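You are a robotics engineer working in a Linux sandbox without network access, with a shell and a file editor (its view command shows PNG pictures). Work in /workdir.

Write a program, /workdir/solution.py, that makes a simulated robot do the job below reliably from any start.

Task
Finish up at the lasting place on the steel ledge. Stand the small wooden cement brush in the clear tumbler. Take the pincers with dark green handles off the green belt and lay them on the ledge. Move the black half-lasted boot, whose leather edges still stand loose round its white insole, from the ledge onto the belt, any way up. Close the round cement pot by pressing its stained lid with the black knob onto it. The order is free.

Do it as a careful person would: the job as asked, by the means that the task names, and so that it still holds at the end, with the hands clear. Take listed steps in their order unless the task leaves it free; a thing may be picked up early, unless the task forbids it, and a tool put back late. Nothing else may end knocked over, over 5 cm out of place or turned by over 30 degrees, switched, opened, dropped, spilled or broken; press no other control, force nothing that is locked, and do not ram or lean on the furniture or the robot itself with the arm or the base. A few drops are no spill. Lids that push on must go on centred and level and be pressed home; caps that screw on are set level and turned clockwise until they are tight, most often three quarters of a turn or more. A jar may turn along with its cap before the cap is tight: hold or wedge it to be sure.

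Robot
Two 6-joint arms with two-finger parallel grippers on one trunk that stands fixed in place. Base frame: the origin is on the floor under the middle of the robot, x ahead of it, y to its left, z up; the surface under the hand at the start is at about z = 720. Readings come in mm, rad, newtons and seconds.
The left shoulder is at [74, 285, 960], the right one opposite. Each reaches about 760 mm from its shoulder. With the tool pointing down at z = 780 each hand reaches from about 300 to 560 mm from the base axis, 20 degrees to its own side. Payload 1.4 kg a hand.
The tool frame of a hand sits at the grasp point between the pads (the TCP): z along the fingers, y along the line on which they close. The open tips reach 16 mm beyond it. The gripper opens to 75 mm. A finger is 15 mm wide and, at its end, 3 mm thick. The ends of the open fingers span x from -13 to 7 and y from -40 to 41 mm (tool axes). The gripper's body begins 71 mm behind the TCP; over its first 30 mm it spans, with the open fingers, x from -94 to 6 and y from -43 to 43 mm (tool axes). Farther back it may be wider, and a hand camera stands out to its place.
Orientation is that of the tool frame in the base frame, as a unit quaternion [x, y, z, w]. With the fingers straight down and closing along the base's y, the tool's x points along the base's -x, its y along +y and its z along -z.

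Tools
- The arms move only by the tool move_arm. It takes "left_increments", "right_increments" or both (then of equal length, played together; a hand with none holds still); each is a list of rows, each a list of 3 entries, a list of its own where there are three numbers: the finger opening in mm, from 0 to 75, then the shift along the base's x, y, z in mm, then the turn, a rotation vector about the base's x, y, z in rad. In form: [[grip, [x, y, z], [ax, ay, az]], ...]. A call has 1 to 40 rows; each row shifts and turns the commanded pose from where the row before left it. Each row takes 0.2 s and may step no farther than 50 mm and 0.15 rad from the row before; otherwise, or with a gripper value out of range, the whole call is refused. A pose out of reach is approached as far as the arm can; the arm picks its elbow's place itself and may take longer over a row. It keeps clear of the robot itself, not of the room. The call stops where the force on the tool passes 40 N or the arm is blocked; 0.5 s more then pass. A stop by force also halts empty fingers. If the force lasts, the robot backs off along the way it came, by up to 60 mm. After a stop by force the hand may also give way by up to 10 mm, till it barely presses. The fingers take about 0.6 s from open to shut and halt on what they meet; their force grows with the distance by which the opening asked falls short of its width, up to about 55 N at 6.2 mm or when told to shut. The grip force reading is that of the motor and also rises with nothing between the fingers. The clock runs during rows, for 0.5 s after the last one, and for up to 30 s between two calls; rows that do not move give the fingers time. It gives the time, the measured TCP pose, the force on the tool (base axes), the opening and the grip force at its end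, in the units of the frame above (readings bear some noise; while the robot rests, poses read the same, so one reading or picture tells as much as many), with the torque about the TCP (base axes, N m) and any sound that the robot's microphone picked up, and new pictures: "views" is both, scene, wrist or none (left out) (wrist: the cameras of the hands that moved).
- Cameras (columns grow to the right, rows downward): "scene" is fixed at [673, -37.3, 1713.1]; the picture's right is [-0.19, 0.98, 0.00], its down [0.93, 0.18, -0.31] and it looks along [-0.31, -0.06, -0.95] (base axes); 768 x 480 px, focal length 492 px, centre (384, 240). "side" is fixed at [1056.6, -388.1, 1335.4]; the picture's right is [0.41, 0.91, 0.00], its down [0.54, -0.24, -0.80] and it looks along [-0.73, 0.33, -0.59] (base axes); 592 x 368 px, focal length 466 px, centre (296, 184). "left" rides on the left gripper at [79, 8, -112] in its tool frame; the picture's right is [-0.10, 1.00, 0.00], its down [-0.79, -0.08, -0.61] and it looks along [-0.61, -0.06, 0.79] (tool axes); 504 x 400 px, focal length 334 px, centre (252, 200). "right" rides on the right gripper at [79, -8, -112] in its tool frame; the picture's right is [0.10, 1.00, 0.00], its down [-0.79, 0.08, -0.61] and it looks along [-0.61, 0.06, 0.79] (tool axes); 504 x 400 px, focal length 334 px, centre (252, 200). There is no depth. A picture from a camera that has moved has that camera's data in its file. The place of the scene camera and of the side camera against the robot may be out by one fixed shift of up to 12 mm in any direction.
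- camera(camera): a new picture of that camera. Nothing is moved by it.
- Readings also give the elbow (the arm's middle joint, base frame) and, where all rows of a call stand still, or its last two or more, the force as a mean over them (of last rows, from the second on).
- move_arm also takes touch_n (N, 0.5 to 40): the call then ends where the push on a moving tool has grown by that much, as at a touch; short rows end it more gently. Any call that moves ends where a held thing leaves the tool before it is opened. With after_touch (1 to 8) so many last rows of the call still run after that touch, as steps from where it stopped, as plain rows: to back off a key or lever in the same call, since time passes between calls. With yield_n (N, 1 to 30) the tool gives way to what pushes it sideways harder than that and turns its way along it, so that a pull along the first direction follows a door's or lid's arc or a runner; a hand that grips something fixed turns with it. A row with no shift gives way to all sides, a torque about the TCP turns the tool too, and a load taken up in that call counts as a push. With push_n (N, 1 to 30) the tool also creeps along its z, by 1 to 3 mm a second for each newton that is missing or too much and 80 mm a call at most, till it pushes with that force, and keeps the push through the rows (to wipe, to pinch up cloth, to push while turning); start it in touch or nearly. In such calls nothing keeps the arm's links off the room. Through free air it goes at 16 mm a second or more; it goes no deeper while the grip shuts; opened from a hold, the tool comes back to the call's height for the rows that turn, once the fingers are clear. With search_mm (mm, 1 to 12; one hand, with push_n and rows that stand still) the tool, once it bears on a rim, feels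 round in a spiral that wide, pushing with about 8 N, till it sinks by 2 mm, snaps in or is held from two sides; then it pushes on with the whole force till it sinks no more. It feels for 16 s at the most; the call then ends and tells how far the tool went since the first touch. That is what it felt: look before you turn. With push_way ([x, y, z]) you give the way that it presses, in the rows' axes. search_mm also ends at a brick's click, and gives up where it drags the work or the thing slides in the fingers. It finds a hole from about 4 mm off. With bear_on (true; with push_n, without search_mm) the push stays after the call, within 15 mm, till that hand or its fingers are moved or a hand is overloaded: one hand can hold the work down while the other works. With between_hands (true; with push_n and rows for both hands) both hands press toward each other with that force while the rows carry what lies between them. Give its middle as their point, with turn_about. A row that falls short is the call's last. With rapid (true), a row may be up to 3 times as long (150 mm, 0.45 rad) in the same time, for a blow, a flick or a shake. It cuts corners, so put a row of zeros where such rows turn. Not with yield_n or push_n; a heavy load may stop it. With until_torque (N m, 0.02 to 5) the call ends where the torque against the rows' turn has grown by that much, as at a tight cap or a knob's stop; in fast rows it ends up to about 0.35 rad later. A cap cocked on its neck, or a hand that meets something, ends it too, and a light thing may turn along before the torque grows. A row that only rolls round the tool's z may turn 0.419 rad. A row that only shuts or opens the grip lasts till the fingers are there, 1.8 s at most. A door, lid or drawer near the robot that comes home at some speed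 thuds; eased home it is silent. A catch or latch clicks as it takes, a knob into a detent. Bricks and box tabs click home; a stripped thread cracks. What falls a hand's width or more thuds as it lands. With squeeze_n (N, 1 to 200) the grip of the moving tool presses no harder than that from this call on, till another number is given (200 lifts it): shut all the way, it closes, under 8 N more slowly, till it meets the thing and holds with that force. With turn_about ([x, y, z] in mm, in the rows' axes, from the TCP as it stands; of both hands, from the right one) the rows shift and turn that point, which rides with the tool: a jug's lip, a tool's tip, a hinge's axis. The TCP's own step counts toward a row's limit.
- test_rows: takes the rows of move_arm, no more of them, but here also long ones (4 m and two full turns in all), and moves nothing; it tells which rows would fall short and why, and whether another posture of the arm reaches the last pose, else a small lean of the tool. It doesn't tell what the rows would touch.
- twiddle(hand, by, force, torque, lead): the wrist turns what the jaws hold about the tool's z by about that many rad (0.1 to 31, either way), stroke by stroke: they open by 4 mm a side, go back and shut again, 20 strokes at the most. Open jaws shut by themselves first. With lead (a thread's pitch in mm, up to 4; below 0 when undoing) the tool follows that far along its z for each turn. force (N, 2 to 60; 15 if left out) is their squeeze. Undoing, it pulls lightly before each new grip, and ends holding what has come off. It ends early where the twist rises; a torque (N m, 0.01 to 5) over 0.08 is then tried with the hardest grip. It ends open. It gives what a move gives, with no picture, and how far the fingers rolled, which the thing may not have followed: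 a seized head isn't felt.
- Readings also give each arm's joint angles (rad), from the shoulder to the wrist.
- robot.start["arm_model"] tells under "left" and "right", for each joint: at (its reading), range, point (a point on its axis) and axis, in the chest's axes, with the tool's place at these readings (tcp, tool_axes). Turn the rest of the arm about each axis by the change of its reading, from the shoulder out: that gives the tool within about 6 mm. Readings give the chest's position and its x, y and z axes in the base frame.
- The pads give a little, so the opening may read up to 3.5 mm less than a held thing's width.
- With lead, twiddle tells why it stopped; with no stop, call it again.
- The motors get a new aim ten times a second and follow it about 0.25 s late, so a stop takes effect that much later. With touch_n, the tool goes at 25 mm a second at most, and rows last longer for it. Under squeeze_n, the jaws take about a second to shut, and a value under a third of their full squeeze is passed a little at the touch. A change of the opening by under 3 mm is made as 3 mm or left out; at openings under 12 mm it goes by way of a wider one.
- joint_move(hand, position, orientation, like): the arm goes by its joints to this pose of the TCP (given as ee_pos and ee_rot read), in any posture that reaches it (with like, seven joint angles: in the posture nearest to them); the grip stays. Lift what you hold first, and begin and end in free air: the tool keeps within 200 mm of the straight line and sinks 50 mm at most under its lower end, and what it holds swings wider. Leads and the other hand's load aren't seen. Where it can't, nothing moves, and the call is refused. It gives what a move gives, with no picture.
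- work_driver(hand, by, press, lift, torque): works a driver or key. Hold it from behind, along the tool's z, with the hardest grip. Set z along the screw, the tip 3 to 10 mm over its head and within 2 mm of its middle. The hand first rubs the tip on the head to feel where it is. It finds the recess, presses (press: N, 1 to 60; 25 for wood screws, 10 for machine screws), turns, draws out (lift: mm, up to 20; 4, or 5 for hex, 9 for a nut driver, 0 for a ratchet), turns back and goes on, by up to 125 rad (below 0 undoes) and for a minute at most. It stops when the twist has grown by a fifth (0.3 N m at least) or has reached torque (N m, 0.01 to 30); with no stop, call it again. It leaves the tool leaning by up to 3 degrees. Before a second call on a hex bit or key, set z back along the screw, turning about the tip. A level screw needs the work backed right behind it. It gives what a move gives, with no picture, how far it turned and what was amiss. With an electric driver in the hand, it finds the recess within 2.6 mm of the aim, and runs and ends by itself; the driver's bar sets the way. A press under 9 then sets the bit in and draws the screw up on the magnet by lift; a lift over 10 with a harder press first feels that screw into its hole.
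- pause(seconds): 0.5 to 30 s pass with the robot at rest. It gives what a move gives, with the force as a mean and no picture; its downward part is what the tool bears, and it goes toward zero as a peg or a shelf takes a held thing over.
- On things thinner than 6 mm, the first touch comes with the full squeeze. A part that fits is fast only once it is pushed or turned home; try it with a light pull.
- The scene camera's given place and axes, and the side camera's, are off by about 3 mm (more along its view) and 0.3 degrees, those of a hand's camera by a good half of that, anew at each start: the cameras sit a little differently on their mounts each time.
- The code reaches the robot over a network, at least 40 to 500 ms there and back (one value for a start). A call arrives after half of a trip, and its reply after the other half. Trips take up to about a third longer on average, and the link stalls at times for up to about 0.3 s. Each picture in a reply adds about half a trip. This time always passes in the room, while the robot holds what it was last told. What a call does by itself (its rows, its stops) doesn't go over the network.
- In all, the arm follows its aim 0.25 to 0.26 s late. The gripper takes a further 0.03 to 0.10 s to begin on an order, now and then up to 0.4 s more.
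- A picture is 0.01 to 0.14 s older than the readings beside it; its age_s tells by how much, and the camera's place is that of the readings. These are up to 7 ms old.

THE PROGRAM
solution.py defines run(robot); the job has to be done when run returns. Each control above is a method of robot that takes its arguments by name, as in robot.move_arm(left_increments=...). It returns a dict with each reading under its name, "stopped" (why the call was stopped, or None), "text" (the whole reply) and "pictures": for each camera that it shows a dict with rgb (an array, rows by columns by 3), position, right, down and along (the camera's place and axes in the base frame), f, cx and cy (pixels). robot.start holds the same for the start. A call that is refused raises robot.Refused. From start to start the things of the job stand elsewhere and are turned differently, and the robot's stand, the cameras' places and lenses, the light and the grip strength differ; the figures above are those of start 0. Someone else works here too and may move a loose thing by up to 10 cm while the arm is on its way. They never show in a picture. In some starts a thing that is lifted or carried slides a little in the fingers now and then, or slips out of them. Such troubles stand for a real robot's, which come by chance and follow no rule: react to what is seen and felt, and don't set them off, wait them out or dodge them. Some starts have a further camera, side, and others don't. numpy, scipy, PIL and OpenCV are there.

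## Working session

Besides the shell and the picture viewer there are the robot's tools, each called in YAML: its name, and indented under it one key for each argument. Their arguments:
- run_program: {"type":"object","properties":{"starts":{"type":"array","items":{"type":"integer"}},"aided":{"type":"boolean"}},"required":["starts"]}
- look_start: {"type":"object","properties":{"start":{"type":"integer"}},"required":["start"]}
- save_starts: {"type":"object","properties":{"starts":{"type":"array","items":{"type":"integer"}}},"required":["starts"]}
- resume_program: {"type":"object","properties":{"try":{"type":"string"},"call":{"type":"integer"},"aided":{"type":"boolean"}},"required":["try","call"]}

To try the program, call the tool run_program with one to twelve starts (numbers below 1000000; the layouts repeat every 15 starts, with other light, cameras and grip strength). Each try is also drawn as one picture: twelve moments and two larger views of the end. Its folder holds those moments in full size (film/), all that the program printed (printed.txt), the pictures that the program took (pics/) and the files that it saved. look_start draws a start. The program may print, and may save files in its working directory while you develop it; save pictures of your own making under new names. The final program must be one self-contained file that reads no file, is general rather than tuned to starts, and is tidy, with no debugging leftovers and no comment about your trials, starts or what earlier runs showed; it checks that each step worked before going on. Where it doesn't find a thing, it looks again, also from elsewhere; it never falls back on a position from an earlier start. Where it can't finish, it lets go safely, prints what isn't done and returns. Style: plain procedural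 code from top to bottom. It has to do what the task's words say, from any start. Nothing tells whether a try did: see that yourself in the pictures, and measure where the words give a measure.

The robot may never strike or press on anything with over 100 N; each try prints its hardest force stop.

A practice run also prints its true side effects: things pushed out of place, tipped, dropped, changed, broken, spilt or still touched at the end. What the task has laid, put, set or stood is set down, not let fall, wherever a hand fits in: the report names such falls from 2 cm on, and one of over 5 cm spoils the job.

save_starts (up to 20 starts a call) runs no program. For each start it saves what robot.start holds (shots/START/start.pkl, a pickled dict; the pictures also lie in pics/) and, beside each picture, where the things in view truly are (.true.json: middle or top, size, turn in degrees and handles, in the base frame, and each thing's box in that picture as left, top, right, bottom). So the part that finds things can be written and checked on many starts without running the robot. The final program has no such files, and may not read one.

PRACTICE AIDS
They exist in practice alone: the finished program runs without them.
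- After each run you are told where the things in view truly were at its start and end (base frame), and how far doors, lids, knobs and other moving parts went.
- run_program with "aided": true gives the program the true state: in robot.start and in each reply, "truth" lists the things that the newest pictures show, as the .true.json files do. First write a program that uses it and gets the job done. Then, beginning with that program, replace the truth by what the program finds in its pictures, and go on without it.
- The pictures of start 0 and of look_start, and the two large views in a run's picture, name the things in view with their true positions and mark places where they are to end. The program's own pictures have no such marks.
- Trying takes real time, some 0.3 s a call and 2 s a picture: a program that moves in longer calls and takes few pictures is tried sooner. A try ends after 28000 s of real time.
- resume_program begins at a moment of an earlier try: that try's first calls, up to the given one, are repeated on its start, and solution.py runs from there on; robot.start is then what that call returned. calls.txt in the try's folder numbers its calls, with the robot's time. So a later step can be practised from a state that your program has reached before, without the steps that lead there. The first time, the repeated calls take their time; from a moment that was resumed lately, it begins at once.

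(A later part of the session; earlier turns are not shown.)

```bash
cd /workdir/dev && ls -la && cat mk.sh && wc -l p*.py
```

```text
total 168
drwxr-xr-x 3 agent agent  4096 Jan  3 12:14 .
drwxr-xr-x 8 agent agent  4096 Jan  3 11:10 ..
-rw-r--r-- 1 agent agent   485 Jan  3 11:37 cl.py
-rw-r--r-- 1 agent agent  1819 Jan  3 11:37 dbg.py
-rw-r--r-- 1 agent agent   229 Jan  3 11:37 ed.py
-rw-r--r-- 1 agent agent   746 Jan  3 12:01 jl.py
-rw-r--r-- 1 agent agent   186 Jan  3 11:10 mk.sh
-rw-r--r-- 1 agent agent   744 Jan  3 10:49 mkdata.py
-rw-r--r-- 1 agent agent  1023 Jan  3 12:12 mks.py
-rw-r--r-- 1 agent agent  2442 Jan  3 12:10 off.py
drwxr-xr-x 2 agent agent  4096 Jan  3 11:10 old
-rw-r--r-- 1 agent agent 10137 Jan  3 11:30 p1_core.py
-rw-r--r-- 1 agent agent  8751 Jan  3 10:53 p2_calib.py
-rw-r--r-- 1 agent agent 10924 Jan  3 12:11 p3_see.py
-rw-r--r-- 1 agent agent  5725 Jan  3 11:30 p4_plan.py
-rw-r--r-- 1 agent agent 15428 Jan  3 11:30 p5_task.py
-rw-r--r-- 1 agent agent 14706 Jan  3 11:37 p6_jobs.py
-rw-r--r-- 1 agent agent   601 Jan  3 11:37 sh.py
-rw-r--r-- 1 agent agent   587 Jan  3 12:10 t1.py
-rw-r--r-- 1 agent agent   928 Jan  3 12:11 t2.py
-rw-r--r-- 1 agent agent   728 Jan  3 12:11 t3.py
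-rw-r--r-- 1 agent agent  1008 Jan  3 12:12 t4.py
-rw-r--r-- 1 agent agent  1443 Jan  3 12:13 t5.py
-rw-r--r-- 1 agent agent   543 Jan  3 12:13 t6.py
-rw-r--r-- 1 agent agent  1226 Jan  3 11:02 t_scene.py
-rw-r--r-- 1 agent agent   924 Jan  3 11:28 x_body.py
-rw-r--r-- 1 agent agent  1013 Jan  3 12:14 x_cal.py
-rw-r--r-- 1 agent agent   844 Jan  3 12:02 x_s.py
cd /workdir/dev
if [ "$1" = final ]; then cat p[0-9]_*.py | grep -v '^ *probe(' > ../solution.py; else cat p[0-9]_*.py dbg.py $1 > ../solution.py; fi
python -m py_compile ../solution.py
  242 p1_core.py
  183 p2_calib.py
  191 p3_see.py
  116 p4_plan.py
  324 p5_task.py
  285 p6_jobs.py
 1341 total
```

```bash
cd /workdir/dev && cat p1_core.py p2_calib.py
```

```text
from itertools import product

import cv2
import numpy as np
from scipy.optimize import least_squares, minimize
from scipy.spatial.transform import Rotation

BELT_Z = 716.0
LEDGE_Z = 720.0
LEDGE_WIDTH = 223.0
POT_RIM_Z = 782.0
TUMBLER_RIM_Z = 812.0
TUMBLER_FLOOR_Z = 732.0
TRIES = 6
UP = np.array([0.0, 0.0, 1.0])
DOWN = np.diag([-1.0, 1.0, -1.0])
JOINTS = [0, 1, 3, 4, 5, 6]
# Likely size of an arm's errors: joint zeros, tool turn, tool shift, base shift, sag of three joints.
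ERROR_SPREAD = np.r_[np.radians([0.7, 1, 2, 5, 2, 3]), np.radians([0.3] * 3), [2] * 3, [15] * 3, np.radians([1, 1.5, 2])]

# Outlines from above, in mm: (stuff, stroke width or 0 for a polygon, points).
# The brush's x runs to its bristles, the boot's to its toe, the pincers' from their balance point to their jaws.
BRUSH = [("wood", 0, [(-85, -4.5), (37, -4.5), (37, 4.5), (-85, 4.5)]),
         ("steel", 0, [(37, -8), (57, -8), (57, 8), (37, 8)]),
         ("wood", 0, [(57, -9), (85, -9), (85, 9), (57, 9)])]
BOOT = [("bulk", 0, [(44, 0), (37, -14), (0, -19), (-198, -19), (-203, 10), (-191, 70), (-191, 124), (-76, 124),
                      (-82, 85), (-76, 62), (-62, 48), (-38, 33), (-10, 23), (33, 15)]),
        ("steel", 0, [(-12, -18), (-20, -38), (-168, -38), (-175, -18)])]


def pincers_shape(spread, flip):
    """The pincers with their handles spread by an angle; flip -1 turns them over."""
    parts = [("steel", 6, 1, [(-10, -5), (-55, -15)]), ("solid", 10, 1, [(-60, -16), (-108, -22), (-162, -21)]),
             ("steel", 9, 1, [(-168, -21), (-184, -20)]),
             ("steel", 6, -1, [(-10, 5), (-55, 15)]), ("solid", 10, -1, [(-60, 16), (-106, 21), (-158, 21)]),
             ("steel", 22, 0, [(0, 0), (22, 0)]), ("steel", 20, 0, [(26, -2), (44, -14)]),
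             ("steel", 0, 0, [(-1, -12), (18, -15), (15, -37), (-4, -34)])]
    shape = []
    for stuff, width, side, points in parts:
        c, s = np.cos(side * spread / 2), np.sin(side * spread / 2)
        shape.append((stuff, width, np.array(points) @ [[c, s], [-s, c]] * [1, flip] + [62, 0]))
    return shape


SHAPES = {"brush": [BRUSH], "boot": [BOOT],
          "pincers": [pincers_shape(spread, flip) for spread in (0.0, 0.23) for flip in (1, -1)]}
MIDDLE_HEIGHT = {"brush": 4.5, "pincers": 10.0, "boot": 40.0}
RING_RADIUS = {"lid": 45.8, "pot": 40.5, "tumbler": 38.8}
POT_EDGES = [(38.8, 1), (41.6, 0)]
LID_EDGES = [(46.0, 0)]
LID_HEIGHT = 12.0  # of its flat top; the knob's head is centred KNOB_HEIGHT above that
KNOB_HEIGHT = 17.0
LID_SINK = 7.0  # how far its skirt goes down over the pot
# The least and the most of a ring's inside that each kind of stuff may cover.
ENCLOSED = {"lid": {"wood": (0.1, 0.7), "black": (0.0, 0.4)}, "pot": {"black": (0.7, 1.0)},
            "tumbler": {"wood": (0.0, 0.35), "black": (0.0, 0.75)}}


# ---------------------------------------------------------------- geometry

def turn(vector):
    return cv2.Rodrigues(np.array(vector, float))[0]


def turn_of(matrix):
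    return Rotation.from_matrix(matrix).as_rotvec()


def about_z(angle):
    return turn([0.0, 0.0, angle])


def heading(angle):
    return np.array([np.cos(angle), np.sin(angle), 0.0])


def wrap(angle):
    return (angle + np.pi) % (2 * np.pi) - np.pi


def attitude(yaw, out=0.0, side=0.0, roll=0.0):
    """Tool pointing down, rolled, then leaning to the left of and out along the heading yaw."""
    return about_z(yaw) @ turn([0, -out, 0]) @ turn([side, 0, 0]) @ about_z(roll) @ DOWN


# ---------------------------------------------------------------- arm model

def make_arm(start, hand):
    model = start["arm_model"][hand]
    chest = np.array(start["chest position"])
    axes = np.array(model["axis"], float)[JOINTS]
    arm = {"hand": hand,
           "at": np.array(model["at"])[JOINTS],
           "range": np.array(model["range"])[JOINTS],
           "points": np.array(model["point"])[JOINTS] + chest,
           "axes": axes / np.linalg.norm(axes, axis=1)[:, None],
           "tcp": np.array(model["tcp"]) + chest,
           "tool": Rotation.from_matrix(np.array(model["tool_axes"]).T).as_matrix(),
           "error": np.zeros(len(ERROR_SPREAD)), "sightings": [], "grip": 75.0, "load": np.zeros((0, 3))}
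    take_readings(arm, start)
    arm["aim"] = arm["read"]
    return arm


def forward(arm, q, error=None):
    """TCP, tool axes, joint points and joint axes: as read, or with the errors as they truly are."""
    rot, shift, points, axes = np.eye(3), np.zeros(3), [], []
    if error is not None:
        lean = np.cumsum(q[1:4])
        levers = np.array([0.66, 0.63, 0.35]) * np.sin(lean - [0, 0.24, 0])
        q, shift = q + error[:6], error[12:15]
        q[1:4] += error[15:18] * np.cumsum(levers[::-1])[::-1]
    for point, axis, angle in zip(arm["points"], arm["axes"], q - arm["at"]):
        points.append(rot @ point + shift)
        axes.append(rot @ axis)
        step = turn(axis * angle)
        shift = shift + rot @ (point - step @ point)
        rot = rot @ step
    tcp, tool = rot @ arm["tcp"] + shift, rot @ arm["tool"]
    if error is not None:
        tcp, tool = tcp + tool @ error[9:12], tool @ turn(error[6:9])
    return tcp, tool, np.array(points), np.array(axes)


def inverse(arm, p, rot, q, error, margin=0.04):
    """Joint angles near q that reach the pose, or None."""
    low, high = arm["range"][:, 0] + margin, arm["range"][:, 1] - margin
    low[2] = 0.45
    last = np.inf
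    for i in range(40):
        p_now, rot_now, points, axes = forward(arm, q, error)
        miss = np.r_[p - p_now, 200 * cv2.Rodrigues(rot @ rot_now.T)[0].ravel()]
        size = np.linalg.norm(miss)
        if size < 0.05:
            return q
        if i > 6 and size > 0.98 * last:
            break
        last = size
        jac = np.c_[np.cross(axes, p_now - points), 200 * axes].T
        step = np.linalg.solve(jac.T @ jac + 10 * np.eye(6), jac.T @ miss)
        q = np.clip(q + step * min(1.0, 0.5 / np.abs(step).max()), low, high)
    return None


def reach(arm, p, rot, margin=0.1):
    """Joint angles for a true pose, in the elbow-up posture, or None."""
    base = arm["points"][0]
    wrist = p - 240 * rot[:, 2] - 44 * rot[:, 0]
    swing = np.arctan2(wrist[1] - base[1], wrist[0] - base[0]) * arm["axes"][0, 2]
    return inverse(arm, np.array(p, float), rot, np.array([swing, 0.6, 1.5, 0.8, 1.57, 0.0]), arm["error"], margin)


def take_readings(arm, reply):
    hand = arm["hand"]
    arm["read"] = (np.array(reply[hand + "_ee_pos"]), Rotation.from_quat(reply[hand + "_ee_rot"]).as_matrix())
    rough = np.array(reply[hand + "_joint angles"])[JOINTS]
    fine = inverse(arm, *arm["read"], rough, None, -0.1)
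    arm["q"] = rough if fine is None else fine
    arm["width"] = reply[hand + "_width"]
    arm["force"] = np.array(reply[hand + "_contact_force"])


def where(arm):
    """The true TCP and tool axes."""
    return forward(arm, arm["q"], arm["error"])[:2]


# ---------------------------------------------------------------- moving

class Trouble(Exception):
    """A step cannot go on as planned."""


def play(robot, arm, poses, may_stop=False, **options):
    """Run the commanded pose through the given poses (in the readings' terms), one a row."""
    rows, (p, rot) = [], arm["aim"]
    for p_next, rot_next in poses:
        shift, twist = p_next - p, turn_of(rot_next @ rot.T)
        parts = int(max(np.linalg.norm(shift) / 48, np.linalg.norm(twist) / 0.145)) + 1
        rows += [[float(arm["grip"]), (shift / parts).tolist(), (twist / parts).tolist()]] * parts
        p, rot = p_next, rot_next
    for first in range(0, len(rows), 40):
        reply = robot.move_arm(**{arm["hand"] + "_increments": rows[first:first + 40]}, **options)
        take_readings(arm, reply)
        if reply["stopped"]:
            break
    astray = np.linalg.norm(p - arm["read"][0]) > 60 or np.linalg.norm(turn_of(rot @ arm["read"][1].T)) > 0.2
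    arm["aim"] = arm["read"] if reply["stopped"] or astray or "out of reach" in reply["text"] else (p, rot)
    if reply["stopped"] and not may_stop:
        raise Trouble("the arm stopped: " + str(reply["stopped"]))
    return reply


def line(arm, q, p, rot, step):
    """Joint angles along the straight way from q to a true pose, or None."""
    p0, rot0 = forward(arm, q, arm["error"])[:2]
    twist = turn_of(rot @ rot0.T)
    count = int(max(np.linalg.norm(p - p0), 280 * np.linalg.norm(twist)) / step) + 1
    path = []
    for share in np.arange(1, count + 1) / count:
        q = inverse(arm, p0 + share * (p - p0), turn(share * twist) @ rot0, q, arm["error"])
        if q is None:
            return None
        path.append(q)
    return path


def follow(robot, arm, path, keep_lead=False, **options):
    """Move through joint angles; keep_lead keeps the command's present lead over the reading."""
    lead, lead_rot = np.zeros(3), np.eye(3)
    if keep_lead:
        lead, lead_rot = arm["aim"][0] - arm["read"][0], arm["aim"][1] @ arm["read"][1].T
    poses = [forward(arm, q)[:2] for q in path]
    return play(robot, arm, [(p + lead, lead_rot @ rot) for p, rot in poses], **options)


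def go(robot, arm, p, rot, step=15.0, keep_lead=True, **options):
    """Move straight to a true pose."""
    path = line(arm, arm["q"], np.array(p, float), rot, step)
    if path is None:
        raise Trouble("a pose is out of reach")
    return follow(robot, arm, path, keep_lead, **options)


def settle(robot, arm, p, rot, within=1.0, tries=5):
    """In free air, work the joints' friction off until the tool rests at the pose."""
    for _ in range(tries):
        p_now, rot_now = where(arm)
        if np.linalg.norm(p - p_now) < within and np.linalg.norm(turn_of(rot @ rot_now.T)) < 0.012 * within:
            break
        go(robot, arm, p, rot)


def nudge(robot, arm, shift, rows=3, **options):
    """Shift the command, whether or not the tool can follow."""
    p, rot = arm["aim"]
    return play(robot, arm, [(p + np.multiply(shift, row / rows), rot) for row in range(1, rows + 1)], **options)


def grip(robot, arm, opening, rows=4):
    arm["grip"] = opening
    play(robot, arm, [arm["aim"]] * rows, may_stop=True)

# ---------------------------------------------------------------- cameras

def blur(image, sigma):
    return cv2.GaussianBlur(np.float32(image), (0, 0), sigma)


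def make_view(picture):
    axes = Rotation.from_matrix(np.c_[picture["right"], picture["down"], picture["along"]]).as_matrix()
    return {"rgb": np.float32(picture["rgb"]), "at": np.array(picture["position"], float), "axes": axes,
            "f": picture["f"], "middle": np.array([picture["cx"], picture["cy"]]) - 0.5,
            "clear": np.ones(picture["rgb"].shape[:2], bool), "soften": 0.3}


def project(view, points):
    local = (points - view["at"]) @ view["axes"]
    return view["middle"] + view["f"] * local[..., :2] / np.maximum(local[..., 2:], 1.0)


def pixel_rays(view):
    rows, columns = np.indices(view["clear"].shape)
    flat = (np.dstack([columns, rows]) - view["middle"]) / view["f"]
    return np.dstack([flat, np.ones(rows.shape)]) @ view["axes"].T


def grid_to_picture(view, grid, z):
    """Homography from a level grid (x0, y0, cell, rows along x, columns along y) to the picture."""
    x0, y0, cell = grid[:3]
    lens = np.array([[view["f"], 0, view["middle"][0]], [0, view["f"], view["middle"][1]], [0, 0, 1]])
    return lens @ view["axes"].T @ np.c_[[0, cell, 0], [cell, 0, 0], np.array([x0, y0, z]) - view["at"]]


def flatten(view, image, grid, z):
    """The image as seen from straight above, true to scale at the height z."""
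    return cv2.warpPerspective(np.float32(image), grid_to_picture(view, grid, z), (grid[4], grid[3]),
                               flags=cv2.INTER_LINEAR | cv2.WARP_INVERSE_MAP)


def grid_points(grid, z):
    x, y = np.meshgrid(grid[0] + grid[2] * np.arange(grid[3]), grid[1] + grid[2] * np.arange(grid[4]), indexing="ij")
    return np.stack([x, y, np.full_like(x, z)], -1)


def greenness(view):
    """About 1 on the bare belt and about 0 on anything grey, black or brown."""
    if "green" not in view:
        rgb = blur(view["rgb"], 0.7) + 6
        over_red, over_blue = np.log(rgb[..., 1] / rgb[..., 0]), np.log(rgb[..., 1] / rgb[..., 2])
        sure = (over_red > 0.35) & (over_blue > -0.2) & (over_blue < 0.4) & (rgb[..., 1] > 45)
        if sure.sum() < 200:
            view["green"] = np.zeros_like(over_red)
        else:
            hue = np.clip(2.5 - np.abs(over_blue - np.median(over_blue[sure])) / 0.1, 0, 1)
            light = np.clip(rgb[..., 1] / np.median(rgb[..., 1][sure]) * 5 - 1.5, 0, 1)
            view["green"] = np.clip(over_red / np.median(over_red[sure]), 0, 1) * hue * light
    return view["green"]


# ---------------------------------------------------------------- calibration by the belt's grain

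BELT_GRID = (340.0, -720.0, 2.0, 320, 480)


def belt_grain(view):
    """The belt's fine mottling on BELT_GRID, and where it is seen."""
    if "bare" not in view:
        other = np.uint8(greenness(view) < 0.55)
        _, labels, stats, _ = cv2.connectedComponentsWithStats(other)
        view["bare"] = (other == 0) | (stats[:, cv2.CC_STAT_AREA] < 40)[labels]
        view["light"] = np.log(blur(view["rgb"] @ np.float32([0.25, 0.45, 0.3]), view["soften"]) + 3)
    seen = np.uint8(flatten(view, view["bare"], BELT_GRID, BELT_Z) > 0.99)
    seen = np.float32(cv2.erode(seen, np.ones((7, 7), np.uint8)))
    grain, weight = flatten(view, view["light"], BELT_GRID, BELT_Z) * seen, blur(seen, 6) + 1e-4
    for _ in range(2):
        grain = grain - seen * blur(grain, 6) / weight
    return np.tanh(blur(grain, 1) / (blur(seen, 1) + 1e-4) / 0.04) * seen, seen


def swung(view, shift, twist, pivot):
    rot = turn(twist)
    return dict(view, at=pivot + rot @ (view["at"] - pivot) + shift, axes=rot @ view["axes"])


def match_roughly(view, chart, tcp, spread):
    """Try turns of the hand about the TCP, and all small shifts, for the best fit to the chart."""
    grain, seen = belt_grain(view)
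    points = grid_points(BELT_GRID, BELT_Z)
    near = seen * chart[1] * (np.linalg.norm(points - view["at"], axis=2) < 1.7 * (view["at"][2] - BELT_Z))
    if near.sum() < 3500:
        return None
    cells, slack = np.argwhere(near), 16
    low, high = cells.min(0), cells.max(0) + 1
    window = (*points[tuple(low)][:2], BELT_GRID[2], *(high - low))
    around = np.pad(chart[0], slack)[low[0]:high[0] + 2 * slack, low[1]:high[1] + 2 * slack]
    to_grid = np.linalg.inv(grid_to_picture(view, BELT_GRID, BELT_Z))
    best = (-1.0, None)
    steps = [np.arange(-(spread // size), spread // size + 1) * size for size in (2.5, 2.0, 1.5)]
    for twist in np.radians(np.stack(np.meshgrid(*steps), -1).reshape(-1, 3)):
        trial = swung(view, 0, twist, tcp)
        patch = cv2.warpPerspective(grain * near, to_grid @ grid_to_picture(trial, window, BELT_Z),
                                    (window[4], window[3]), flags=cv2.INTER_LINEAR | cv2.WARP_INVERSE_MAP)
        _, score, _, (column, row) = cv2.minMaxLoc(cv2.matchTemplate(around, patch, cv2.TM_CCORR_NORMED))
        if score > best[0]:
            best = (score, swung(trial, BELT_GRID[2] * np.array([row - slack, column - slack, 0]), [0, 0, 0], tcp))
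    return best[1]


def match_finely(view, chart):
    """Gauss-Newton fit of the camera's pose to the chart; None unless the grain agrees."""
    points, chart_slope = grid_points(BELT_GRID, BELT_Z), np.stack(np.gradient(chart[0], BELT_GRID[2]), -1)
    for _ in range(12):
        grain, seen = belt_grain(view)
        both = cv2.erode(np.uint8(seen * chart[1]), np.ones((3, 3), np.uint8)) > 0
        if both.sum() < 6000:
            return None
        grain = grain * chart[0][both].std() / grain[both].std()
        rays = points[both] - view["at"]
        moves = np.stack([np.broadcast_to(e, rays.shape) for e in np.eye(3)] + [np.cross(e, rays) for e in np.eye(3)], 1)
        moves = moves[..., :2] - rays[:, None, :2] * moves[..., 2:] / rays[:, None, 2:]
        slope = (chart_slope + np.stack(np.gradient(grain, BELT_GRID[2]), -1))[both] / 2
        jac, miss = np.einsum("nkd,nd->nk", moves, slope), (grain - chart[0])[both]
        weighted = jac / (1 + (miss / (2 * miss.std())) ** 2)[:, None]
        step = 1.5 * np.linalg.solve(weighted.T @ jac, weighted.T @ miss)
        view = swung(view, step[:3], step[3:], view["at"])
        if np.linalg.norm(step[:3]) < 0.05:
            break
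    return view if np.corrcoef(grain[both], chart[0][both])[0, 1] > 0.42 else None


def fit_errors(arm):
    """Fit the arm's errors to its sightings; returns how far off each sighting remains (mm)."""
    def misses(scaled):
        out = [scaled]
        for q, p_seen, rot_seen in arm["sightings"]:
            p, rot = forward(arm, q, scaled * ERROR_SPREAD)[:2]
            out += [p_seen - p, cv2.Rodrigues(rot_seen @ rot.T)[0].ravel() * 250]
        return np.concatenate(out)

    fit = least_squares(misses, arm["error"] / ERROR_SPREAD, loss="soft_l1", f_scale=2.0, ftol=1e-4)
    arm["error"] = fit.x * ERROR_SPREAD
    return np.linalg.norm(fit.fun[len(ERROR_SPREAD):].reshape(-1, 6), axis=1)


def hide(view, points):
    """Mark what lies behind the hull of these points as not seen."""
    hull = cv2.convexHull(np.int32(project(view, points)))
    view["clear"] = cv2.fillConvexPoly(np.uint8(view["clear"]), hull, 0) > 0


def hand_view(robot, arm):
    """A new picture of the hand's camera, placed where that camera truly is, with the gripper marked."""
    view = make_view(robot.camera(camera=arm["hand"])["pictures"][arm["hand"]])
    p, rot = arm["read"]
    view["mount"], view["mount_axes"], view["soften"] = (view["at"] - p) @ rot, rot.T @ view["axes"], 0.8
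    finger = np.array([(4, -2, 18), (4, 6, 18), (-15, -2, 18), (7, -2, -66), (7, 32, -66), (7, 30, -45), (-55, -2, -66)])
    for side in (1, -1):
        hide(view, p + ((finger + [0, arm["width"] / 2, 0]) * [1, side, 1]) @ rot.T)
    view["clear"][290:] = False
    return place_view(view, arm)


def place_view(view, arm):
    p, rot = where(arm)
    view["at"], view["axes"] = p + rot @ view["mount"], rot @ view["mount_axes"]
    return view


def sight_belt(arm, view, chart):
    """Add the hand's pose, as the belt's grain shows it, to the arm's sightings."""
    spread = (8.0, 4.0, 2.0)[len(arm["sightings"])] if len(arm["sightings"]) < 3 else 0.0
    found = match_roughly(view, chart, where(arm)[0], spread)
    found = found and match_finely(found, chart)
    if found:
        rot = found["axes"] @ view["mount_axes"].T
        arm["sightings"].append((arm["q"], found["at"] - rot @ view["mount"], rot))
        fit_errors(arm)
    return found


def scene_view(robot, frames=1):
    views = [make_view(robot.camera(camera="scene")["pictures"]["scene"]) for _ in range(frames)]
    return dict(views[0], rgb=np.mean([view["rgb"] for view in views], 0))
```

```bash
cd /workdir/dev && cat p3_see.py p4_plan.py
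```

```text
# ---------------------------------------------------------------- finding things

def find_ledge_edge(view):
    """The line x = a * y + b on which the ledge meets the belt, as (a, b)."""
    grid = (250.0, -500.0, 1.0, 350, 800)
    green = cv2.blur(flatten(view, greenness(view), grid, LEDGE_Z), (25, 3))
    rise = green[8:] - green[:-8] - 2 * np.maximum.accumulate(green[:-8] > 0.7)
    x, y = grid[0] + 4 + rise.argmax(0), grid[1] + np.arange(grid[4])
    keep = np.abs(x - np.median(x)) < 25
    for bound in (8, 3, 3):
        edge = np.polyfit(y[keep], x[keep], 1)
        keep = np.abs(x - np.polyval(edge, y)) < bound
    return edge


def past_edge(edge, points):
    """How far points lie out on the belt; below 0 on the ledge."""
    return points[..., 0] - np.polyval(edge, points[..., 1])


def floor_at(edge, points):
    return np.where(past_edge(edge, points) > 0, BELT_Z, LEDGE_Z)


def evidence(view, edge):
    """Picture-sized maps, from 1 (is such stuff) to -1 (is not); 0 where the picture cannot tell."""
    if "evidence" not in view:
        rgb, green = blur(view["rgb"], 0.6) + 6, greenness(view)
        rays = pixel_rays(view)
        across = past_edge(edge, view["at"] + rays * (LEDGE_Z - view["at"][2]) / np.minimum(rays[..., 2:], -0.1))
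        belt, ledge = view["clear"] & (across > 4), view["clear"] & (across < -4) & (across > 6 - LEDGE_WIDTH)
        light = rgb[..., 1]
        level = np.median(light[green > 0.8]) if (green > 0.8).sum() > 200 else 100.0
        shine = np.median(light[ledge]) if ledge.any() else level
        span = int(30 * view["f"] / (view["at"][2] - LEDGE_Z))
        around = cv2.morphologyEx(light, cv2.MORPH_CLOSE, np.ones((span, span), np.uint8))
        foreign = np.clip((0.85 - green) / 0.45, 0, 1)
        limit = np.where(belt, 0.85 * level, np.clip(0.55 * shine, 0.5 * level, 0.9 * level))
        black = np.clip(3.5 - 3 * light / limit, 0, 1) * foreign
        solid = np.where(belt, foreign, np.maximum(black, np.clip((0.9 - light / around) / 0.25, 0, 1)))
        bulk = cv2.morphologyEx(np.float32(black), cv2.MORPH_CLOSE, np.ones((span * 3 // 4,) * 2, np.uint8))
        wood = np.clip((np.log(rgb[..., 0] / rgb[..., 2]) + 0.05) / 0.35, 0, 1) * (rgb[..., 0] > 0.6 * level)
        view["evidence"] = {"solid": (2 * solid - 1) * (belt | ledge), "steel": (2 * solid - 1) * belt,
                            "black": (2 * black - 1) * view["clear"], "bulk": (2 * bulk - 1) * (belt | ledge),
                            "wood": (2 * wood - 1) * view["clear"], "clutter": -solid * (belt | ledge)}
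    return view["evidence"]


def draw_shape(shape, yaw, cell):
    """Masks of a shape's kinds of stuff, and of the strip round it, on a grid centred on its origin."""
    half = int((max(np.linalg.norm(points, axis=1).max() for _, _, points in shape) + 16) / cell)
    masks = {}
    for stuff, width, points in shape:
        mask = masks.setdefault(stuff, np.zeros((6 * half + 3,) * 2, np.uint8))
        corners = np.int32(np.round((np.array(points) @ about_z(yaw)[:2, :2].T)[:, ::-1] * 3 / cell + 3 * half + 1))
        if width:
            cv2.polylines(mask, [corners], False, 1, int(round(3 * width / cell)))
        else:
            cv2.fillPoly(mask, [corners], 1)
    gap = cv2.distanceTransform(1 - np.max(list(masks.values()), 0), cv2.DIST_L2, 3) * cell / 3
    masks["clutter"] = (gap > 4) & (gap < 10)
    return {stuff: cv2.resize(np.float32(mask), (2 * half + 1,) * 2, interpolation=cv2.INTER_AREA)
            for stuff, mask in masks.items()}


def match_shape(view, edge, shape, near, radius, yaws, cell):
    """The best fit of a shape within radius of a point and at its height: (score, place, yaw, share in sight)."""
    slack, maps, best = int(radius / cell), None, (-np.inf,)
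    for yaw in yaws:
        masks = draw_shape(shape, yaw, cell)
        stencil = np.dstack(list(masks.values()))
        if maps is None:
            half = slack + len(stencil) // 2
            grid = (near[0] - half * cell, near[1] - half * cell, cell, 2 * half + 1, 2 * half + 1)
            maps = np.dstack([flatten(view, evidence(view, edge)[stuff], grid, near[2]) for stuff in masks])
        stencil /= stencil[..., :-1].sum()
        _, score, _, (column, row) = cv2.minMaxLoc(cv2.matchTemplate(maps, stencil, cv2.TM_CCORR))
        if score > best[0]:
            seen = (stencil * (maps[row:row + len(stencil), column:column + len(stencil)] != 0))[..., :-1].sum()
            best = (score, near + cell * np.array([row - slack, column - slack, 0]), yaw, seen)
    return best


def find_flat(view, edge, name, near, radius, yaw=0.0, swing=np.pi, shapes=None):
    """Find the brush, the pincers or the boot where it lies."""
    near = np.array([near[0], near[1], floor_at(edge, near) + MIDDLE_HEIGHT[name]])
    yaws = yaw + np.linspace(-swing, swing, 2 * int(swing / 0.09) + 1)
    fits = [(*match_shape(view, edge, shape, near, radius, yaws, 3.0), shape) for shape in shapes or SHAPES[name]]
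    _, at, yaw, _, shape = max(fits, key=lambda fit: fit[0])
    at[2] = floor_at(edge, at) + MIDDLE_HEIGHT[name]
    yaws = np.unique(yaw + np.linspace(-1, 1, 9) * min(swing, 0.06))
    score, at, yaw, seen = match_shape(view, edge, shape, at, 7, yaws, 1.0)
    return {"score": score, "seen": seen, "at": at, "yaw": wrap(yaw), "shape": shape}


def sample(image, pixels):
    return cv2.remap(np.float32(image), np.float32(pixels), None, cv2.INTER_LINEAR)


def circle(count):
    angles = np.arange(count) * 2 * np.pi / count
    return np.c_[np.cos(angles), np.sin(angles), np.zeros(count)]


def ring_normals(view, centre, spokes, radius):
    """Pixels of a ring, and its outward normals in the picture."""
    pixels = project(view, centre + radius * spokes)
    along = np.roll(pixels, -1, 0) - np.roll(pixels, 1, 0)
    normals = along[:, ::-1] * [1, -1] / (np.linalg.norm(along, axis=1, keepdims=True) + 1e-9)
    return pixels, normals * np.sign(np.sum(normals * (pixels - pixels.mean(0))))


def find_round(view, edge, name, near, radius, z, admit=None):
    """Find the level ring of the lid, the pot or the tumbler at the height z, by its edge and what it encloses."""
    size, cell = RING_RADIUS[name], 1.5
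    slack, half = int(radius / cell), int(size / cell) + 3
    grid = (near[0] - (slack + half) * cell, near[1] - (slack + half) * cell, cell, *[2 * (slack + half) + 1] * 2)
    seen = cv2.erode(np.uint8(flatten(view, view["clear"], grid, z) > 0.99), np.ones((5, 5), np.uint8))
    slope_x, slope_y = np.gradient(flatten(view, np.log(blur(view["rgb"], view["soften"]) + 25), grid, z), axis=(0, 1))
    grain = np.dstack([(slope_x ** 2 - slope_y ** 2).mean(2), 2 * (slope_x * slope_y).mean(2)])
    grain = blur(grain, 0.7) * (seen / (blur((slope_x ** 2 + slope_y ** 2).mean(2), 0.7) + 0.001))[..., None]
    x, y = np.mgrid[-half:half + 1, -half:half + 1] * cell
    distance, angle = np.hypot(x, y), np.arctan2(y, x)
    ring, inside = np.exp(-((distance - size) / 1.2) ** 2), (distance < size - 6) / np.sum(distance < size - 6)
    stencil = np.dstack([np.cos(2 * angle), np.sin(2 * angle)]) * (ring / ring.sum())[..., None]
    scores = cv2.matchTemplate(np.float32(grain), np.float32(stencil), cv2.TM_CCORR)
    for stuff, (least, most) in ENCLOSED[name].items():
        stuff_map, seen_map = flatten(view, evidence(view, edge)[stuff] > 0, grid, z), np.float32(seen)
        share = [cv2.matchTemplate(image, np.float32(inside), cv2.TM_CCORR) for image in (stuff_map * seen, seen_map)]
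        share = share[0] / (share[1] + 0.01)
        scores -= np.clip(3 * np.maximum(least - share, share - most), 0, 0.5)
    if name == "lid":
        knob, collar = distance < 9, (distance > 15) & (distance < 26)
        light = np.log(flatten(view, view["rgb"][..., 0], grid, z + KNOB_HEIGHT) + 15)
        darker = cv2.matchTemplate(light, np.float32(collar / collar.sum() - knob / knob.sum()), cv2.TM_CCORR)
        scores += np.clip(darker - 0.4, -0.4, 0.1)
    places = grid_points(grid, z)[half:-half, half:-half]
    if admit:
        scores[~admit(places)] = -1
    best = np.unravel_index(scores.argmax(), scores.shape)
    seen = sample(view["clear"], [project(view, places[best] + size * circle(60))]).mean()
    return {"score": scores[best], "seen": seen, "at": places[best], "yaw": 0.0}


def fit_ring(view, centre, axes, edges, free):
    """Refine a ring's pose. edges: (radius, 1 where brighter outside or 0 for any edge); free: x y z and two leans."""
    spokes, free = circle(120), np.array(free, bool)

    def pose(values):
        change = np.zeros(5)
        change[free] = values
        return centre + change[:3], turn([change[3] / 40, change[4] / 40, 0]) @ axes

    def weakness(values):
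        middle, rot = pose(values)
        total = 0.0
        for radius, sign in edges:
            pixels, normals = ring_normals(view, middle, spokes @ rot.T, radius)
            step = (sample(image, [pixels + normals]) - sample(image, [pixels - normals]))[0]
            strength = step.mean(1) if sign else np.sqrt((step ** 2).mean(1))
            total -= np.mean(np.tanh(strength / 0.35) * sample(clear, [pixels])[0])
        return total

    clear = cv2.erode(np.uint8(view["clear"]), np.ones((7, 7), np.uint8), borderValue=0)
    image, sight = np.log(blur(view["rgb"], 1.2) + 25), (centre - view["at"]) / (centre - view["at"])[2]
    shifts = np.arange(-4.5, 4.6, 1.5)
    values = min((np.r_[[x, y, 0] + z * sight, 0, 0][free] for x, y, z in product(shifts, shifts, shifts if free[2] else [0])),
                 key=weakness)
    for sigma in (1.5, 0.8):
        image = np.log(blur(view["rgb"], sigma) + 25)
        simplex = values + sigma * 0.5 * np.vstack([np.zeros(len(values)), np.eye(len(values))])
        fit = minimize(weakness, values, method="Nelder-Mead",
                       options={"initial_simplex": simplex, "xatol": 0.03, "fatol": 1e-4})
        values = fit.x
    return (*pose(values), -fit.fun)


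def find_standing_brush(view, edge, tumbler):
    """The brush leaning from the tumbler's bottom through its mouth: how well it shows, and where its top is."""
    feet = np.vstack([radius * circle(count) for radius, count in ((0, 1), (10, 6), (19, 12), (28, 18))])
    rests = np.vstack([32 * circle(40), 22 * circle(24), 11 * circle(12)]) + [0, 0, TUMBLER_RIM_Z - TUMBLER_FLOOR_Z]
    axes = (rests[None] - feet[:, None]).reshape(-1, 3)
    axes /= np.linalg.norm(axes, axis=1, keepdims=True)
    feet = np.repeat(feet, len(rests), 0) + [*tumbler[:2], TUMBLER_FLOOR_Z]
    pixels = project(view, feet[:, None] + np.r_[8:26:4, 54:168:4][:, None] * axes[:, None])
    wood, seen = sample(evidence(view, edge)["wood"] > -0.5, pixels), sample(view["clear"], pixels)
    scores = (wood * seen).sum(1) / np.maximum(seen.sum(1), 12)
    best = scores.argmax()
    return {"score": scores[best], "at": feet[best] + 170 * axes[best], "lean": np.arccos(axes[best, 2])}


# ---------------------------------------------------------------- keeping clear

MAP_GRID = (-60.0, -800.0, 4.0, 245, 330)
PLINTH_FRONT, PLINTH_TOP = 166.0, 862.0


def outline(thing):
    """Points round a thing's footprint, at its middle height."""
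    if "shape" in thing:
        flat = np.vstack([np.array(points) + width / 2 * corner
                          for _, width, points in thing["shape"] for corner in circle(4)[:, :2]])
        hull = cv2.convexHull(np.float32(flat))[:, 0]
        share = np.linspace(0, 1, 10, endpoint=False)[:, None, None]
        flat = (hull + share * (np.roll(hull, -1, 0) - hull)).reshape(-1, 2)
        return thing["at"] + np.c_[flat, np.zeros(len(flat))] @ about_z(thing["yaw"]).T
    return thing["at"] + thing["radius"] * circle(24)


def at_height(points, z):
    return np.c_[points[:, :2], np.full(len(points), z)]


def stamp(heights, points, top):
    """Raise the map to top within the hull of these points."""
    cells = np.int32(np.round((points[:, 1::-1] - MAP_GRID[1::-1]) / MAP_GRID[2]))
    np.maximum(heights, top * cv2.fillConvexPoly(np.zeros_like(heights), cv2.convexHull(cells), 1), out=heights)


def map_strangers(view, edge, things):
    """A height map of the bench, the robot's plinth and shoulders, and all else that is not one of the known things."""
    rest, maps = dict(view), evidence(view, edge)
    for thing in things.values():
        points = np.vstack([outline(thing) + 14 * corner for corner in circle(8)])
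        hide(rest, np.vstack([at_height(points, BELT_Z), at_height(points, thing["top"])]))
    strange = (np.maximum(maps["solid"], maps["wood"] * np.abs(maps["solid"])) > 0.3) & rest["clear"]
    points = grid_points(MAP_GRID, 0)
    heights = np.float32(floor_at(edge, points))
    for z in (LEDGE_Z, LEDGE_Z + 35):
        blobs = cv2.morphologyEx(np.uint8(flatten(view, strange, MAP_GRID, z) > 0.5), cv2.MORPH_OPEN, np.ones((4, 4)))
        _, labels, stats, _ = cv2.connectedComponentsWithStats(blobs)
        tall = np.where(points[..., 1] > 280, 850, 812)
        heights = np.maximum(heights, np.where(stats[labels, cv2.CC_STAT_AREA] > 200, tall, 750) * blobs)
    heights[points[..., 0] < PLINTH_FRONT] = PLINTH_TOP
    heights[np.hypot(points[..., 0] - 60, np.abs(points[..., 1]) - 300) < 80] = 1100
    return np.float32(heights)


def height_map(site, without=None, margin=10):
    """The bench with everything on it but one thing, all grown sideways by a margin."""
    heights = site["strangers"].copy()
    for name, thing in site["things"].items():
        if name != without:
            stamp(heights, outline(thing), thing["top"])
    return cv2.dilate(heights, cv2.getStructuringElement(cv2.MORPH_ELLIPSE, (2 * int(margin / MAP_GRID[2]) + 1,) * 2))


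def height_under(heights, points):
    cells = np.int32(np.round((points[..., :2] - MAP_GRID[:2]) / MAP_GRID[2]))
    cells = np.clip(cells, 0, np.array(heights.shape) - 1)
    return heights[cells[..., 0], cells[..., 1]]


def hand_points(opening):
    """Points on the hand, in tool axes; the very tips, which may touch the bench, are left out."""
    fingers = [(x, side * (opening / 2 + y), 9 - 80 * t) for t in np.linspace(0, 1, 7) for side in (1, -1)
               for x in (4, -13 - 47 * t) for y in (0, 3 + 27 * t)]
    body = product(np.linspace(-94, 6, 6), np.linspace(-48, 48, 5), (-71, -110, -170, -240))
    camera = product((55, 80, 105), (-35, -8, 20), (-90, -115, -140))
    return np.array([*fingers, *body, *camera])


def clearance(arm, q, heights, points):
    """The least height of the tool's points over the map; far below 0 where the arm nears the robot's mast."""
    p, rot, joints, _ = forward(arm, q, arm["error"])
    if np.linalg.norm(np.linspace(joints[2], joints[4], 6)[:, :2], axis=1).min() < 110:
        return -100.0
    points = p + points @ rot.T
    return np.min(points[:, 2] - height_under(heights, points))


def feasible(arm, poses, heights, opening):
    """Whether the arm reaches all these poses with the hand clear of the map."""
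    points = hand_points(opening)
    for p, rot in poses:
        q = reach(arm, p, rot)
        if q is None or clearance(arm, q, heights, points) < 0:
            return False
    return True


def route(arm, start, goal, heights, step):
    """The lowest joint path from start to goal that keeps hand and load clear, and how high it arches (rad)."""
    points = np.vstack([hand_points(max(arm["width"], arm["grip"])), arm["load"]])
    ends = [clearance(arm, q, heights, points) for q in (start, goal)]
    length = np.abs((goal - start) * [500, 450, 400, 280, 280, 200]).max()
    for arch in (0.0, 0.05, 0.1, 0.16, 0.24, 0.35, 0.5, 0.7):
        shares = np.linspace(0, 1, int((length + 900 * arch) / step) + 3)[1:]
        rise = np.clip(np.minimum(shares, 1 - shares) * (2 + length / (450 * arch + 1)), 0, 1) if arch else 0 * shares
        along = np.clip(shares * (1 + 0.8 * arch) - 0.4 * arch, 0, 1)
        path = start + along[:, None] * (goal - start) + arch * rise[:, None] * [0, -1, 0, 1, 0, 0]
        path[:-1] = np.clip(path[:-1], arm["range"][:, 0] + 0.04, arm["range"][:, 1] - 0.04)
        needs = np.minimum(15, np.minimum(ends[0] + 300 * shares, ends[1] + 300 * (1 - shares)) - 8)
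        if all(clearance(arm, q, heights, points) > need for q, need in zip(path, needs)):
            return path, arch
    return None, np.inf


def travel(robot, arm, p, rot, heights):
    """Go to a true pose by a clear way."""
    goal = reach(arm, p, rot, 0.05)
    path = None if goal is None else route(arm, arm["q"], goal, heights, 22.0 if len(arm["load"]) else 36.0)[0]
    if path is None:
        raise Trouble("there is no clear way")
    follow(robot, arm, path)
```

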